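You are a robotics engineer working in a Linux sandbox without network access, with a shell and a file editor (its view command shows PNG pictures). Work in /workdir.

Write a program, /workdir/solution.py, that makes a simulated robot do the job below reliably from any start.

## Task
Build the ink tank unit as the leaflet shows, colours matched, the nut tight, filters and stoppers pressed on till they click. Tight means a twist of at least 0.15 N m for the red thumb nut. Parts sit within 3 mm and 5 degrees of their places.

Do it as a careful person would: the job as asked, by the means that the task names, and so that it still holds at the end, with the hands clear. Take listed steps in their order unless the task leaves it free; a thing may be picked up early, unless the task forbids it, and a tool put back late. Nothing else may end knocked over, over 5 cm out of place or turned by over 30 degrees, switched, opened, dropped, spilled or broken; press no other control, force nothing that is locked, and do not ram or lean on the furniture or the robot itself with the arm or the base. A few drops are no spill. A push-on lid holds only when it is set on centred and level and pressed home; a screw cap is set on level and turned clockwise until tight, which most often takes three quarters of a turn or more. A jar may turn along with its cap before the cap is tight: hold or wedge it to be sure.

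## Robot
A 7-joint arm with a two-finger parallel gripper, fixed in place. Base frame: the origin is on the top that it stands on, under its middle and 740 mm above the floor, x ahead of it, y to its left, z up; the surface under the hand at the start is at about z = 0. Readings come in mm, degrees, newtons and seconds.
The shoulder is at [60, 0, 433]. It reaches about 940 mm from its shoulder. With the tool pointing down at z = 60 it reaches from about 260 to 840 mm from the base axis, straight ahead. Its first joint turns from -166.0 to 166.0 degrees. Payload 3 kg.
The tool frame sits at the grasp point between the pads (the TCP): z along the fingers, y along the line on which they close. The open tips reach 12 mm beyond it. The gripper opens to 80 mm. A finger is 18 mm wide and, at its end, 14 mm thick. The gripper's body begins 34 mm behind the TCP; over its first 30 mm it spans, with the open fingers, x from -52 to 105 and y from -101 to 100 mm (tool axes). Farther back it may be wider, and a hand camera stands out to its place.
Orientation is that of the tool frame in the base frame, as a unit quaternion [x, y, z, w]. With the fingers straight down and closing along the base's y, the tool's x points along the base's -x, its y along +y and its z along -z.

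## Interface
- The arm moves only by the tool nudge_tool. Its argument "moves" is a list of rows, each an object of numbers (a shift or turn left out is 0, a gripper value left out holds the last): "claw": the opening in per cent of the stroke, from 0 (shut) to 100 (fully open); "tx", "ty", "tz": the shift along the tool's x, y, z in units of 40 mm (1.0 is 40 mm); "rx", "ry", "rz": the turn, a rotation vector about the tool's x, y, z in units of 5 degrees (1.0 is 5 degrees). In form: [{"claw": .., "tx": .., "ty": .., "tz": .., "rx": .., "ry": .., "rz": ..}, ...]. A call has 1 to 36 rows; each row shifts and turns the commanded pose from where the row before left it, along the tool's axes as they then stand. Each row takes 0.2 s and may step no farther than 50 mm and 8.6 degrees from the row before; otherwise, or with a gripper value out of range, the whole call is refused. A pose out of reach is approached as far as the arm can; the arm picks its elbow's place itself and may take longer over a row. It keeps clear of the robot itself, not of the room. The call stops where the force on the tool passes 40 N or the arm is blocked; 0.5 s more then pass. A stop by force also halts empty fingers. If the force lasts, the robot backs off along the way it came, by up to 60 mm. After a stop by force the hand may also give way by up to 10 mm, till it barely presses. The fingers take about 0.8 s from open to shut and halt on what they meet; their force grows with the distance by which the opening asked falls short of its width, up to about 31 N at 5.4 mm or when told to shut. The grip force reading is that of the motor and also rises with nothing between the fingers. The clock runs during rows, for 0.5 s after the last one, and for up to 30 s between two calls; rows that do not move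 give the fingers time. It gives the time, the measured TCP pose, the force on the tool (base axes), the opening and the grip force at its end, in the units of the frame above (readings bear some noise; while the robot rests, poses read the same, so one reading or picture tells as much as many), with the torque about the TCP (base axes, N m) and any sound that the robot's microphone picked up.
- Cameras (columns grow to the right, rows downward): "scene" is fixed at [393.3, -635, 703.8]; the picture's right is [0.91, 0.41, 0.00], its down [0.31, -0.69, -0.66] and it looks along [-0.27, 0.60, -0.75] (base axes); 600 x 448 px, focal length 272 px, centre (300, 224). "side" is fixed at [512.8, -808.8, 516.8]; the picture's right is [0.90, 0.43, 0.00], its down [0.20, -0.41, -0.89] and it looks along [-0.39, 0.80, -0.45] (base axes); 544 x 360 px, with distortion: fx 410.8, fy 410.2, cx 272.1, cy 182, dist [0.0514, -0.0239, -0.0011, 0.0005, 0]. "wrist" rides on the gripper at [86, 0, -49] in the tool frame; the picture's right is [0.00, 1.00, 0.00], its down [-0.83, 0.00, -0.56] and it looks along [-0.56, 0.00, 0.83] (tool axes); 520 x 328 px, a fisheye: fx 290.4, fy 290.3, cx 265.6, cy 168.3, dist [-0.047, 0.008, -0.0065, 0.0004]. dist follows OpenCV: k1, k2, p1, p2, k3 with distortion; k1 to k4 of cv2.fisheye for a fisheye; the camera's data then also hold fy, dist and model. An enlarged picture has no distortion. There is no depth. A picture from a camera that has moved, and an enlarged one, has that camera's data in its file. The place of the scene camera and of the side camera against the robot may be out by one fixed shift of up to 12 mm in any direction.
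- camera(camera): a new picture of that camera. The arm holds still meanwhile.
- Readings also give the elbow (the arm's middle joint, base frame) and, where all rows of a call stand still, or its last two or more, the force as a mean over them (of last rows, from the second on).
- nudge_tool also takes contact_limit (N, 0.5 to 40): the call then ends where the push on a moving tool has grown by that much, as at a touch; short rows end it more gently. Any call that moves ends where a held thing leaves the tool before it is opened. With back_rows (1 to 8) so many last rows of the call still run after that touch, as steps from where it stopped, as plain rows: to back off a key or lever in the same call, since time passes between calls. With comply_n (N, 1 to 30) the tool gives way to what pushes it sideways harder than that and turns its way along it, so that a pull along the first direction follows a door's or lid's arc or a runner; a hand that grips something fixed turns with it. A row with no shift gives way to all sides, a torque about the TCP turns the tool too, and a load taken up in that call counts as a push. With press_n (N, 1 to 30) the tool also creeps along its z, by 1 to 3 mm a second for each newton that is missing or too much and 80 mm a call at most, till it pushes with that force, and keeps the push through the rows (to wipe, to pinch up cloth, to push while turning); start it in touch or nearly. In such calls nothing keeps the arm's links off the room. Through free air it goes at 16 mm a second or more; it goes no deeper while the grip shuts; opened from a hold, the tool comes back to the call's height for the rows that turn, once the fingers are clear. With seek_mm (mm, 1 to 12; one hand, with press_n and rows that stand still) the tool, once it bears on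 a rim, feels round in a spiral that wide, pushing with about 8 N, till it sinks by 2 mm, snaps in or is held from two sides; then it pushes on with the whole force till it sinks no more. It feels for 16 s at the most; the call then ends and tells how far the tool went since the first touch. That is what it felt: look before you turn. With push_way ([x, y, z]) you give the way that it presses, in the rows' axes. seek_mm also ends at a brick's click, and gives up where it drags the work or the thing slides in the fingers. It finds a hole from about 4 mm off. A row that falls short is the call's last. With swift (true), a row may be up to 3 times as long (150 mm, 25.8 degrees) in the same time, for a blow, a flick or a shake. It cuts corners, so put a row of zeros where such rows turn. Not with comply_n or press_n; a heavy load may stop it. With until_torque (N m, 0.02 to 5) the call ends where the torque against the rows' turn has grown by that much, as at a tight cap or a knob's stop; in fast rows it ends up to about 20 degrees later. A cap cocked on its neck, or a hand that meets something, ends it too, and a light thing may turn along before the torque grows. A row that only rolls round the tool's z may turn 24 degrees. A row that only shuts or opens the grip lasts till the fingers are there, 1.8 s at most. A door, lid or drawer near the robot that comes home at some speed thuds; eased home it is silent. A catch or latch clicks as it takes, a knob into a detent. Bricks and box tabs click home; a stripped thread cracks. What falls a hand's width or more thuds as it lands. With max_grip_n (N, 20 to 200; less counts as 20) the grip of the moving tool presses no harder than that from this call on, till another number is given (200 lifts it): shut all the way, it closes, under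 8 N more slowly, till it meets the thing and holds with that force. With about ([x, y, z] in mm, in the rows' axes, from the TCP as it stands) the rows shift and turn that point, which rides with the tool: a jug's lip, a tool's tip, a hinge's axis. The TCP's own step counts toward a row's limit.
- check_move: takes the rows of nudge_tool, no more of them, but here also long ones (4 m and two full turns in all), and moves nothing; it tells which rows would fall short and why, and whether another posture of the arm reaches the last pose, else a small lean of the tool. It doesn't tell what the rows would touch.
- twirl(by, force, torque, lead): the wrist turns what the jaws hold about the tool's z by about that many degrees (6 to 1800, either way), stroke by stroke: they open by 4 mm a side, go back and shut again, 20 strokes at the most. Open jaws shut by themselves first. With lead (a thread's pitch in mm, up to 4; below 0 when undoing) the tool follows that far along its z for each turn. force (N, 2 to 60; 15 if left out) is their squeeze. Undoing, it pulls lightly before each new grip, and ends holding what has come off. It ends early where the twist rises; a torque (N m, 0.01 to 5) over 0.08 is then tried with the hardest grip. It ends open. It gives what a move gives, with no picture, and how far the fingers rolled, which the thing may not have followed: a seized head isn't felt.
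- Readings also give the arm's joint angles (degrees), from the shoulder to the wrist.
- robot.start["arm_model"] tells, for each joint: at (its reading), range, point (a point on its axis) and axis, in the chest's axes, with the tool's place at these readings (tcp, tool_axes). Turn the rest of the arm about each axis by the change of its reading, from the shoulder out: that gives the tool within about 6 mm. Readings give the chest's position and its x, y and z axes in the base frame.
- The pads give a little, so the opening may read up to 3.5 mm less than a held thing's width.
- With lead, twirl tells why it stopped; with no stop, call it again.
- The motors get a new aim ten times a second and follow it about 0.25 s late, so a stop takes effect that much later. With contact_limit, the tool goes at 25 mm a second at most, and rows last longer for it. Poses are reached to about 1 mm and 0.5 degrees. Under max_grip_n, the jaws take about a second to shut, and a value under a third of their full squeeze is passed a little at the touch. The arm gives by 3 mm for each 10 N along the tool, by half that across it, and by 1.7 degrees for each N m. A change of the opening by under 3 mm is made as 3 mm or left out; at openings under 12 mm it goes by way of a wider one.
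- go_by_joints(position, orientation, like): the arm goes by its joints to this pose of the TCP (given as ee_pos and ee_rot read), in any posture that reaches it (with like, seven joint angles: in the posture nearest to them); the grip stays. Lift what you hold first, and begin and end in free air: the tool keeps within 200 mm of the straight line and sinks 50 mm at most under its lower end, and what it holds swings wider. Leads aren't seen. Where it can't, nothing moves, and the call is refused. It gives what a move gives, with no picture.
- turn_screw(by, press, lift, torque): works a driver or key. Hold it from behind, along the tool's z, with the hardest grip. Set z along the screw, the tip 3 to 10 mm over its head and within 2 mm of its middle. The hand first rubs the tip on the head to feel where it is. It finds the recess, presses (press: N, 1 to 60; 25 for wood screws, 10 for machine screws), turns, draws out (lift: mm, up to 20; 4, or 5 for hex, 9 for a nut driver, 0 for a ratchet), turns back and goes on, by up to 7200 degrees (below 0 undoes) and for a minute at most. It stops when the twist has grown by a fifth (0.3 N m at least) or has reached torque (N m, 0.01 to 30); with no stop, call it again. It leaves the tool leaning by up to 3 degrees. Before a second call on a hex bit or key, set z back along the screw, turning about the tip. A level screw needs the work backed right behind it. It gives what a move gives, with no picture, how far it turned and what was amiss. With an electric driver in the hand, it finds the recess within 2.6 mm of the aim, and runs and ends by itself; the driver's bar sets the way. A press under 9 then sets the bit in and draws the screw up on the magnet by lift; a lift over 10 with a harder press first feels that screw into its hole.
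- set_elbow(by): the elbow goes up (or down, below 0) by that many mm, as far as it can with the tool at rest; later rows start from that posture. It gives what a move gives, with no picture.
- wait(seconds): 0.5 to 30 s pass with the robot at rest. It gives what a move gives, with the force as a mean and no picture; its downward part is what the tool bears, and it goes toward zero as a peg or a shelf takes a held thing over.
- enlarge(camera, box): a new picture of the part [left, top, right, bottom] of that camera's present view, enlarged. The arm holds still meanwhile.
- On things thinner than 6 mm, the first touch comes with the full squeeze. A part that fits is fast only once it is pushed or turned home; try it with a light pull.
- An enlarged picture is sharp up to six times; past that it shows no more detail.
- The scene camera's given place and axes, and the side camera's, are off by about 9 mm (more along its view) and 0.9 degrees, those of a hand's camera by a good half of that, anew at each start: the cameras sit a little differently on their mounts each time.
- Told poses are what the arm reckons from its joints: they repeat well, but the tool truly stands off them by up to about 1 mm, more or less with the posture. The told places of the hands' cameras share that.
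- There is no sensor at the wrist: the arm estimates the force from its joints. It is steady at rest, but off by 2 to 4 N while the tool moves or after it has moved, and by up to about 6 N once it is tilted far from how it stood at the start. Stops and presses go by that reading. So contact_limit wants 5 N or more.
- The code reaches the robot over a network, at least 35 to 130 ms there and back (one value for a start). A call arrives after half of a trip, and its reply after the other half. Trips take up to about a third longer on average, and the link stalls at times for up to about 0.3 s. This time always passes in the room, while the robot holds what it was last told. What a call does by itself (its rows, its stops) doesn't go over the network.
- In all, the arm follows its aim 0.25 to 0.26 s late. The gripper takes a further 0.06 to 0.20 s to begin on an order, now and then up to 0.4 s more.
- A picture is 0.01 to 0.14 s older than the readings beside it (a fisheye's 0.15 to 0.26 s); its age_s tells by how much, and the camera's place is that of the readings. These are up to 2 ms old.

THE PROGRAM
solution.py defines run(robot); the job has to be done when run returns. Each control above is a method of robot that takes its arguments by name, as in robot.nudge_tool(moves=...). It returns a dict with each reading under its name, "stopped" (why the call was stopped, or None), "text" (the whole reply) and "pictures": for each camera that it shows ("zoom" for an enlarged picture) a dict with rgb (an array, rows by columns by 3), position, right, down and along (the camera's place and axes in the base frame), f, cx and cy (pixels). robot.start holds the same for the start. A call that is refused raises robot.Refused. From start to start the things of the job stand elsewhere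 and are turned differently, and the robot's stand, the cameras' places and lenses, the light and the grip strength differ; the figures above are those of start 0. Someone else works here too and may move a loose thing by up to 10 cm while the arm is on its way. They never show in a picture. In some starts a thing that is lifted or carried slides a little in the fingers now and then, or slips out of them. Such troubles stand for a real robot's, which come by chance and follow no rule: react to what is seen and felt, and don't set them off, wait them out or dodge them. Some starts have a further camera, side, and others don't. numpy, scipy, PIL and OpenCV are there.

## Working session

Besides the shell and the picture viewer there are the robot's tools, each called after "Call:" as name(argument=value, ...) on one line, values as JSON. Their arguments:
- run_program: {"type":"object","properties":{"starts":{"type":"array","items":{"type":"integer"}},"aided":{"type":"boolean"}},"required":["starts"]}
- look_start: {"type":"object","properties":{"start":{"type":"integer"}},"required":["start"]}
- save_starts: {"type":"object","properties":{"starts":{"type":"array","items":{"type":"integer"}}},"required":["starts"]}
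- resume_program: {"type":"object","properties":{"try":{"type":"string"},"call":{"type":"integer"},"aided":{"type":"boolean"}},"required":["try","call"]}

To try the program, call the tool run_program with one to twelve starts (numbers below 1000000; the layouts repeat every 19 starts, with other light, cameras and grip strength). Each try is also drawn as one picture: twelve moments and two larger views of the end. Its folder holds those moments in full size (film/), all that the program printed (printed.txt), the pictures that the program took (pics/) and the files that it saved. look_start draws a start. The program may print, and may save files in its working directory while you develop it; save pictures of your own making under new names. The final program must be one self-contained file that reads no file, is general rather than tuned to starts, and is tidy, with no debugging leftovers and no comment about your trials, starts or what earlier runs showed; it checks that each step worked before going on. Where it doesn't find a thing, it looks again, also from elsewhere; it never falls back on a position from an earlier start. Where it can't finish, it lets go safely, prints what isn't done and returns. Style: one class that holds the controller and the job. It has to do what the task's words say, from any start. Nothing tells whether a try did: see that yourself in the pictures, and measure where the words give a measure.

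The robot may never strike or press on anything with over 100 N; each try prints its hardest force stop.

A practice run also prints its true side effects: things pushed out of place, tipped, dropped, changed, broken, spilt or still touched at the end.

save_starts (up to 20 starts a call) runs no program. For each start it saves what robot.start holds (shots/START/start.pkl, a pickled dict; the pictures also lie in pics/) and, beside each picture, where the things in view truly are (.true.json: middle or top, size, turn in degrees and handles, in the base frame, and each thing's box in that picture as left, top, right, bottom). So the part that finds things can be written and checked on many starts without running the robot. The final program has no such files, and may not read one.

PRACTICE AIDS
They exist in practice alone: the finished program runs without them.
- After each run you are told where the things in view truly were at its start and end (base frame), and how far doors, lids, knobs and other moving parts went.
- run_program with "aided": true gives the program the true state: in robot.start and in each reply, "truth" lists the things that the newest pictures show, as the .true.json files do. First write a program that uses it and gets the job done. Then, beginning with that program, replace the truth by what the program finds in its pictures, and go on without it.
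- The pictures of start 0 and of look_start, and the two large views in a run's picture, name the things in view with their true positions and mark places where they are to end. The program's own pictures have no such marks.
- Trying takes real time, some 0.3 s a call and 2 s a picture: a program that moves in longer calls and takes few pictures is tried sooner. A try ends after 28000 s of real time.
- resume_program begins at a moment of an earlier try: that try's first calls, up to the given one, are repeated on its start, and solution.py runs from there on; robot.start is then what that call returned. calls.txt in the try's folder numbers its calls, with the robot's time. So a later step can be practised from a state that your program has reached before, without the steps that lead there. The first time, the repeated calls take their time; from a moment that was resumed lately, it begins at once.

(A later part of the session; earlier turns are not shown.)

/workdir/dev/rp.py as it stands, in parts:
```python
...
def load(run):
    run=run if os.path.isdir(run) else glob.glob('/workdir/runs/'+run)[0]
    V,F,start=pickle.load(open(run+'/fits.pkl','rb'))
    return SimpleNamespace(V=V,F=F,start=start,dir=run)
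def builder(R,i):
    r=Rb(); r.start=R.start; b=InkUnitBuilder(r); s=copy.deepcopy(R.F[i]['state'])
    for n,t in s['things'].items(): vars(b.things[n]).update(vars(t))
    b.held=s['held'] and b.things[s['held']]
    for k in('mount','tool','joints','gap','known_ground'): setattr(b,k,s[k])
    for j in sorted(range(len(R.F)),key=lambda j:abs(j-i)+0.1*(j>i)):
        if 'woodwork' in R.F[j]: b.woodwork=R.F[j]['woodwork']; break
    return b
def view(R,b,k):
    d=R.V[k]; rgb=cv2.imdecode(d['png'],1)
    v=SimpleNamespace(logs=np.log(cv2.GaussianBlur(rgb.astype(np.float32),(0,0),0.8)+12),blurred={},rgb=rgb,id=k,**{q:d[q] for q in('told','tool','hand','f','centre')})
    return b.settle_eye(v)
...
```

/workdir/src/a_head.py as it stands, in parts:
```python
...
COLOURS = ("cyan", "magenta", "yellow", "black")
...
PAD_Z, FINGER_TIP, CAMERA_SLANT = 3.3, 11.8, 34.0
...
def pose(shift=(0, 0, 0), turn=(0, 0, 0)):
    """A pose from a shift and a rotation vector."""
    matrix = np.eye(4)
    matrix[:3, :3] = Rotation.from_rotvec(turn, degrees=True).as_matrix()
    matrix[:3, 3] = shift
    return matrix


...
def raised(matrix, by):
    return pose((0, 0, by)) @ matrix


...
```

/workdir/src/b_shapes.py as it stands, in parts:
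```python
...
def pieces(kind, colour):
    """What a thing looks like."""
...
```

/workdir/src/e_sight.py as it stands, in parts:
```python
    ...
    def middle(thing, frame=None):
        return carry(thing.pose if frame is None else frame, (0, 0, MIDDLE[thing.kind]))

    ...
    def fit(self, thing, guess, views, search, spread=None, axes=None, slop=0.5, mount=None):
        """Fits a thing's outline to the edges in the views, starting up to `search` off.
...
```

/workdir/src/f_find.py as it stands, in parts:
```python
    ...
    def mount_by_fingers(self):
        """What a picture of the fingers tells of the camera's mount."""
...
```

View /tmp/a.png

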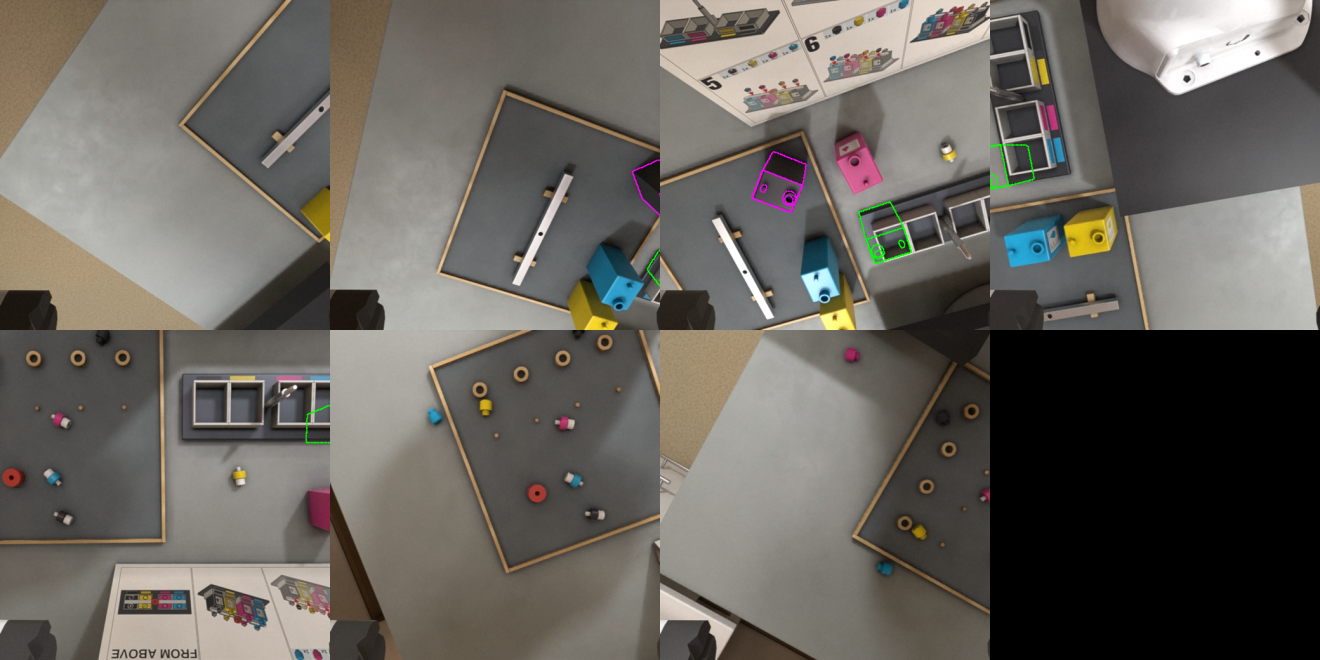

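```bash
cd /workdir && sed -n '361,440p' runs/018_start0/log.txt | grep -v "check_grip\|sight_unit" | cut -c1-210 | head -50; for r in 0 1 3; do echo start $r; grep -E "^  height|snap|set_on left" runs/018_start$r/log.txt | cut -c1-150 | awk '{print $1,$2,$3,$NF}' | tr '\n' ';'; echo; done
```

```text
== cyan filter call 600 t 1098 cpu 78
  sight192 examine cyan filter ['0.93/7.2', '0.21/-2.4', '0.18/-3.1'] [ 349.4 -230.5   13.4] axis [ 0. -1. -0.] err [ 0.4  0.  -1.6] 0.3s
  fit193 examine cyan filter share 0.90 ev 6.8 moved [-0.1 -0.2 -0. ] [-0. -0.  0.] err [ 0.2 -0.2 -0.2]
  take194 cost 11.6 w 17 tool z [-0.17, 0.61, -0.78] at [ 349.8 -233.7   25.5] part in hand [ 6.   1.1 18.2] 0.2s
  fit195 pick cyan filter share 0.84 ev 4.1 moved [-0.4  0.9 -0. ] [-0.  -0.  -0.1] err [-0.2  0.8 -0.2]
   #612 nudge_tool {'contact_limit': 7.0} [ 349.1 -232.2   25.8] F [ 0.4 -0.6  0.3] gap 24.8  
  lower left 0.3
   #613 nudge_tool {} [ 349.1 -232.3   25.9] F [ 0.3 -0.8  0.7] gap 15.7  
   #617 go_by_joints {} [ 451.4 -162.8  261.6] F [-0.5 -0.3 -2.3] gap 0.0 heard: thud | stopped: the held thing left the tool 'thud'
  RECOVER the arm didn't get to where it was going
== black filter call 619 t 1126 cpu 79
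  sight196 examine black filter ['0.82/5.7', '0.34/-0.8', '0.33/-0.9'] [ 347.7 -310.5   13.3] axis [ 0.9 -0.5  0. ] err [ 0.3  0.8 -1.7] 0.4s
  fit197 examine black filter share 0.78 ev 5.2 moved [-0.2 -0.2 -0. ] [-0. -0.  0.] err [ 0.1  0.5 -0.2]
  take198 cost 5.0 w 17 tool z [-0.53, 0.31, -0.79] at [ 351.9 -313.2   22. ] part in hand [ 9.8  0.  16.7] 0.3s
  fit199 pick black filter share 0.74 ev 3.1 moved [-0.7  0.6 -0. ] [-0. -0. -0.] err [-0.6  1.1 -0.2]
   #631 nudge_tool {'contact_limit': 7.0} [ 351.5 -312.7   22. ] F [1.8 3.3 0.6] gap 25.1  
  lower left 0.0
   #632 nudge_tool {} [ 351.4 -312.6   21.8] F [1.9 3.3 0.6] gap 15.9  
   #636 go_by_joints REFUSED it found no way there; nothing moved
  RECOVER the arm didn't get to where it was going
   #640 nudge_tool {'contact_limit': 7.0} [ 350.7 -271.9   21.6] F [-1.5  0.6 -0.9] gap 15.9 stopped in row 12: the force on the tool changed by as much as was asked 
  lower left 9.1
  laid
== cyan filter call 642 t 1160 cpu 80
  sight200 examine cyan filter ['0.89/6.6', '0.19/-2.8', '0.19/-2.8'] [ 446.6 -154.1   13.7] axis [-0.1  1.   0.3] err [ 0.7  0.4 -1.4] 0.4s
  fit201 examine cyan filter share 0.81 ev 5.7 moved [ 0.2 -0.1 -0. ] [-0.   0.1 -0.2] err [0.9 0.3 0.5]
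  take202 None 0.2s
  take203 cost 8.1 w 25 tool z [0.0, 0.0, -1.0] at [ 442.9 -155.2   19.1] part in hand [ -4.  -12.5   3.6] 0.6s
  fit204 pick cyan filter share 0.62 ev 2.0 moved [-0.7 -0.2 -0. ] [-0.   0.1 -0.4] err [0.1 0.1 0.5]
   #658 nudge_tool {'contact_limit': 7.0} [ 442.1 -155.5   19.3] F [-0.8  1.  -1.3] gap 32.7  
  lower left 0.2
   #659 nudge_tool {} [ 442.2 -155.6   19.4] F [-0.8  0.7 -1.1] gap 24.6  
   #665 nudge_tool {'contact_limit': 7.0} [ 389.3 -189.    20.7] F [ 1.7  1.6 -0.2] gap 24.6 stopped in row 11: the force on the tool changed by as much as was asked 
  lower left 11.6
  laid
== cyan filter call 667 t 1202 cpu 82
  sight205 examine cyan filter ['0.92/6.9', '0.40/0.0', '0.18/-2.8'] [ 382.9 -190.2   13.8] axis [-0. -1.  0.] err [ 0.9  0.3 -1.2] 0.3s
  fit206 examine cyan filter share 0.88 ev 6.4 moved [ 0.  -0.1 -0. ] [-0.  0.  0.] err [ 0.9  0.1 -0.2]
  take207 cost 6.0 w 17 tool z [0.01, 0.62, -0.79] at [ 382.8 -195.4   22. ] part in hand [ 9.8  0.  16.7] 0.4s
  fit208 pick cyan filter share 0.84 ev 4.1 moved [-0.1  0.9 -0. ] [-0.   0.  -0.2] err [ 0.8  1.1 -0.2]
   #679 nudge_tool {'contact_limit': 7.0} [ 383.8 -194.6   22.5] F [-1.2  1.   2.2] gap 24.6  
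  lower left 0.5
   #680 nudge_tool {} [ 383.8 -194.5   22.4] F [-1.2  1.   2.3] gap 15.7  
   #684 go_by_joints REFUSED it found no way there; nothing moved
  RECOVER the arm didn't get to where it was going
   #688 nudge_tool {'contact_limit': 7.0} [ 385.3 -195.    22.2] F [-1.2 -0.6  2.3] gap 15.7 stopped in row 12: the force on the tool changed by as much as was asked 
  lower left 9.2
  laid
== black filter call 690 t 1234 cpu 84
  sight209 examine black filter ['0.82/5.6', '0.37/-0.4', '0.28/-1.6'] [ 346.8 -269.3   13.6] axis [ 0.9 -0.5  0. ] err [ 0.4  0.9 -1.5] 0.4s
start 0
set_on left -1.2 -1.2;height -1.5870361324746032  -1.5870361324746032;set_on left -0.5 -0.5;height -0.5698514662455363  -0.5698514662455363;set_on left -1.4 -1.4;height -1.1782430551225396  -1.1782430551225396;set_on left -1.4 -1.4;height -0.752258635166454  -0.752258635166454;set_on left -0.8 -0.8;height -0.6626295143689447  -0.6626295143689447;set_on left 5.7 5.7;height 0.40221285370368776  0.40221285370368776;#542 nudge_tool {'press_n': -1;set_on left -0.4 -0.4;#572 nudge_tool {'press_n': -7;set_on left -2.2 -2.2;#833 nudge_tool {'press_n': -3;set_on left -2.8 -2.8;
start 1
set_on left -1.2 -1.2;height -1.7571707430964683  -1.7571707430964683;set_on left -1.8 -1.8;height -1.3497309280483751  -1.3497309280483751;set_on left -1.1 -1.1;height -0.9154498258713861  -0.9154498258713861;set_on left -1.0 -1.0;height -1.6863493420170235  -1.6863493420170235;set_on left -1.5 -1.5;height 0.5148855928892431  0.5148855928892431;set_on left 6.2 6.2;height -0.16567468817437714  -0.16567468817437714;#316 nudge_tool {'press_n': -1;set_on left -0.6 -0.6;#349 nudge_tool {'press_n': -1.5];set_on left -1.4 -1.4;#402 nudge_tool {'press_n': -;set_on left -1.0 -1.0;#434 nudge_tool {'press_n': -2.7];set_on left -1.5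 -1.5;set_on left 3.8 3.8;height 1.1599752536630632  1.1599752536630632;#479 nudge_tool {'press_n': 'snap';#512 nudge_tool {'press_n': -;set_on left -0.8 -0.8;#567 nudge_tool {'press_n': -;set_on left -0.0 -0.0;#596 nudge_tool {'press_n': -;set_on left -0.9 -0.9;
start 3
set_on left -1.0 -1.0;height -1.1883081736377292  -1.1883081736377292;set_on left -0.9 -0.9;height -1.3595275524831383  -1.3595275524831383;set_on left -1.2 -1.2;height -1.2514534755043254  -1.2514534755043254;set_on left -0.6 -0.6;height -0.1504916977477233  -0.1504916977477233;set_on left -0.7 -0.7;height -0.9220725778607317  -0.9220725778607317;set_on left 6.5 6.5;
```

```bash
cd /workdir && cat > dev/c1.py <<'EOF'
import sys; sys.path.insert(0,'/workdir/dev')
from rp import *
for run in sys.argv[1:]:
    R=load(run)
    b=builder(R,3); 
    # fingers prior
    k=[i for i,v in enumerate(R.V) if v['tag']!='x'][0]
    b.set_opening=lambda o:None; b.tool=R.V[0]['tool']; 
    def lk(*a):
        b.mount=np.zeros(6); return view(R,b,0)
    b.look=lk; m0=b.mount_by_fingers(); used=R.F[-1]['state']['mount']
    print(run,'fingers',m0[0].round(2).tolist(),'sd',np.sqrt(np.diag(np.linalg.inv(m0[1]))).round(2).tolist(),'\n   used',used.round(2).tolist())
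    m=m0
    seen=set()
    for i,f in enumerate(R.F):
        if f['fn']=='fit' and f['tag']=='examine' and f['name'] not in seen and 'black' not in f['name'] and 'bar' not in f['name']:
            seen.add(f['name']); b=builder(R,i); b.mount=m[0].copy(); t=b.things[f['name']]
            r=b.fit(t,f['pose'],[view(R,b,k) for k in f['views']],3,spread=(5,5,0.3,0.02,0.02,10),slop=0.4,mount=m); m=r.mount
    print('   parts',m[0].round(2).tolist())
    i=max(i for i,f in enumerate(R.F) if f['tag']=='get_bearings'); f=R.F[i]; b=builder(R,i); b.mount=m[0].copy()
    r=b.fit(b.holder,f['pose'],[view(R,b,k) for k in f['views']],3,spread=(5,5,5,0.1,0.1,10),slop=0.5); print('   holder z',r.pose[2,3].round(2),'share %.2f'%r.share)
    out=[]
    for i,f in enumerate(R.F):
        if f['fn']=='fit' and f['tag']=='check_grip' and (i==0 or R.F[i-1]['tag']!='check_grip'):
            b=builder(R,i); b.mount=m[0].copy(); t=b.held; pads=b.tool@pose((0,0,PAD_Z))
            r=b.fit(t,f['guess'],[view(R,b,f['views'][0])],0,(1.2,0.3,1.2,0.7,1,0.7),pads,slop=0.1)
            out.append((t.name[:9],round(r.share,2),(b.tool[:3,:3].T@(b.middle(t,r.pose)-b.middle(t,f['guess']))).round(1).tolist(),(b.tool[:3,:3].T@(b.middle(t,f['pose'])-b.middle(t,f['guess']))).round(1).tolist()))
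    for o in out[:7]: print('     ',o)
EOF
python3 dev/c1.py 018_start1 018_start3 017_start4 018_start0
```

```text
018_start1 fingers [8.52, 7.22, -1.38, 0.21, 0.38, -0.05] sd [0.41, 0.81, 0.66, 0.24, 0.37, 0.38] 
   used [8.68, 8.2, -1.71, 0.4, 0.49, 0.42]
   parts [8.4, 8.01, -2.79, 0.41, 0.53, 0.24]Traceback (most recent call last):
  File "/workdir/dev/c1.py", line 20, in <module>
    i=max(i for i,f in enumerate(R.F) if f['tag']=='get_bearings'); f=R.F[i]; b=builder(R,i); b.mount=m[0].copy()
  File "/workdir/dev/c1.py", line 20, in <genexpr>
    i=max(i for i,f in enumerate(R.F) if f['tag']=='get_bearings'); f=R.F[i]; b=builder(R,i); b.mount=m[0].copy()
                                         ~^^^^^^^
KeyError: 'tag'
```

```bash
cd /workdir && sed -i "s/    V,F,start=pickle.load(open(run+'\/fits.pkl','rb'))/&\n    for f in F: f.setdefault('tag',None)/" dev/rp.py && python3 dev/c1.py 018_start1 018_start3 017_start4 018_start0
```

```text
018_start1 fingers [8.52, 7.22, -1.38, 0.21, 0.38, -0.05] sd [0.41, 0.81, 0.66, 0.24, 0.37, 0.38] 
   used [8.68, 8.2, -1.71, 0.4, 0.49, 0.42]
   parts [8.4, 8.01, -2.79, 0.41, 0.53, 0.24]
   holder z 1.06 share 0.85
      ('magenta t', np.float64(0.86), [-0.2, -0.1, 0.5], [0.1, -0.2, 1.5])
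      ('yellow ta', np.float64(0.85), [-1.2, -0.1, 0.9], [-0.9, -0.3, 1.9])
      ('black tan', np.float64(0.37), [1.4, -0.3, 0.7], [1.6, -0.4, 1.6])
      ('black tan', np.float64(0.87), [-0.3, 0.2, -0.9], [-0.0, 0.1, 0.1])
      ('cyan tank', np.float64(0.83), [-1.9, 0.3, 0.3], [-1.7, 0.2, 0.9])
      ('cyan tank', np.float64(0.79), [-0.4, 0.2, -1.0], [-0.2, 0.1, -0.4])
      ('clamp bar', np.float64(0.75), [-0.8, 0.2, -2.6], [-0.5, 0.1, -1.7])
018_start3 fingers [3.02, -1.51, -1.46, -0.27, 0.21, 0.03] sd [0.4, 0.74, 0.62, 0.25, 0.36, 0.35] 
   used [3.01, -1.69, -1.81, -0.27, 0.33, -0.08]
   parts [2.8, -1.75, -2.88, -0.3, 0.37, -0.11]
   holder z 1.44 share 0.87
      ('magenta t', np.float64(0.85), [-2.5, 0.2, 1.0], [-2.4, 0.1, 1.9])
      ('magenta t', np.float64(0.79), [-0.2, -0.0, -1.4], [-0.1, -0.1, -0.4])
      ('yellow ta', np.float64(0.83), [1.4, -0.1, 0.6], [1.3, -0.1, 1.3])
      ('black tan', np.float64(0.82), [-1.2, 0.1, 1.2], [-1.1, 0.0, 2.2])
      ('cyan tank', np.float64(0.93), [-2.2, -0.4, -0.0], [-2.1, -0.5, 1.0])
      ('clamp bar', np.float64(0.88), [-0.2, -0.0, -0.8], [0.0, -0.0, 0.1])
      ('thumb nut', np.float64(0.84), [-1.4, -0.2, 0.5], [-1.2, -0.2, 1.4])
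017_start4 fingers [-0.11, 1.22, 4.56, -0.02, 0.04, 0.02] sd [0.32, 0.68, 0.52, 0.22, 0.3, 0.35] 
   used [0.13, 1.43, 4.45, 0.09, -0.06, 0.05]
   parts [-0.35, 1.6, 3.42, 0.06, 0.03, 0.14]
   holder z 1.21 share 0.86
      ('cyan tank', np.float64(0.84), [-0.5, -0.3, 0.3], [-0.2, -0.4, 1.2])
      ('magenta t', np.float64(0.86), [-0.3, 0.0, 0.8], [0.1, -0.1, 1.7])
      ('yellow ta', np.float64(0.8), [-1.5, -0.0, -0.3], [-1.1, -0.0, 0.6])
      ('black tan', np.float64(0.9), [1.2, -0.4, 0.1], [1.5, -0.5, 1.0])
      ('clamp bar', np.float64(0.83), [-0.2, -0.5, -2.1], [0.1, -0.6, -1.1])
      ('thumb nut', np.float64(0.83), [-1.4, -0.3, 0.4], [-1.3, -0.4, 1.4])
      ('cyan filt', np.float64(0.88), [-2.1, -0.2, -0.1], [-2.3, 1.7, 1.2])
018_start0 fingers [-3.63, -1.91, 3.88, -0.61, 0.21, 0.32] sd [0.33, 0.69, 0.52, 0.23, 0.31, 0.36] 
   used [-3.53, -1.83, 4.0, -0.61, 0.01, 0.38]
   parts [-3.6, -2.05, 3.12, -0.65, 0.07, 0.28]
   holder z 1.54 share 0.87
      ('yellow ta', np.float64(0.88), [0.6, -0.2, 0.1], [0.6, -0.2, 0.9])
      ('black tan', np.float64(0.86), [0.8, 0.3, -0.0], [0.8, 0.4, 0.8])
      ('magenta t', np.float64(0.79), [0.1, -0.3, 1.3], [-0.1, -0.2, 2.2])
      ('cyan tank', np.float64(0.79), [-0.1, 0.6, 0.9], [-0.2, 0.6, 1.8])
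      ('clamp bar', np.float64(0.85), [0.1, 0.4, -0.2], [0.2, 0.4, 0.5])
      ('thumb nut', np.float64(0.85), [-0.9, 0.2, 0.5], [-0.8, 0.2, 1.2])
      ('magenta f', np.float64(0.87), [-1.0, -0.0, 0.0], [-0.9, -0.0, 0.8])
```

```bash
cd /workdir && cat > dev/c2.py <<'EOF'
import sys; sys.path.insert(0,'/workdir/dev')
from rp import *
import rp
M={'018_start1':[8.4, 8.01, -2.79, 0.41, 0.53, 0.24],'018_start3':[2.8, -1.75, -2.88, -0.3, 0.37, -0.11],'017_start4':[-0.35, 1.6, 3.42, 0.06, 0.03, 0.14],'018_start0':[-3.6, -2.05, 3.12, -0.65, 0.07, 0.28]}
full=pieces('holder','magenta')
groups={'base':[0],'post':[1,2],'rim':[4,6],'bays':[i for i,p in enumerate(full) if p.tone=='dark' and p.planes is None],'front':[i for i,p in enumerate(full) if p.tone in COLOURS and p.planes is None and p.facing[2]==0],'flat':[i for i,p in enumerate(full) if p.tone in COLOURS and p.planes is None and p.facing[2]>0]}
for run,m in M.items():
    R=load(run); i=max(i for i,f in enumerate(R.F) if f['tag']=='get_bearings'); f=R.F[i]; out={}
    for g,idx in groups.items():
        P=[p if k in idx else SimpleNamespace(**{**vars(p),'tone':None}) for k,p in enumerate(full)]
        rp.pieces=lambda *a:P
        b=builder(R,i); b.mount=np.array(m)
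        r=b.fit(b.holder,raised(f['pose'],0.3-f['pose'][2,3]),[view(R,b,k) for k in f['views']],0,spread=(0.5,0.5,5,0.01,0.01,0.1),slop=0.1); out[g]='%.1f/%.2f'%(r.pose[2,3]-0.3,r.share)
    print(run,out)
EOF
python3 dev/c2.py
```

```text
018_start1 {'base': '-0.0/0.62', 'post': '0.2/0.64', 'rim': '1.0/0.85', 'bays': '1.1/0.87', 'front': '1.8/0.85', 'flat': '1.3/0.92'}
018_start3 {'base': '1.1/0.73', 'post': '-0.1/0.57', 'rim': '1.4/0.87', 'bays': '1.4/0.92', 'front': '2.1/0.89', 'flat': '2.0/0.93'}
017_start4 {'base': '0.9/0.66', 'post': '-0.1/0.67', 'rim': '1.1/0.89', 'bays': '1.1/0.92', 'front': '2.2/0.92', 'flat': '1.6/0.92'}
018_start0 {'base': '1.2/0.67', 'post': '-0.3/0.63', 'rim': '1.2/0.87', 'bays': '1.1/0.89', 'front': '4.2/0.77', 'flat': '1.5/0.89'}
```

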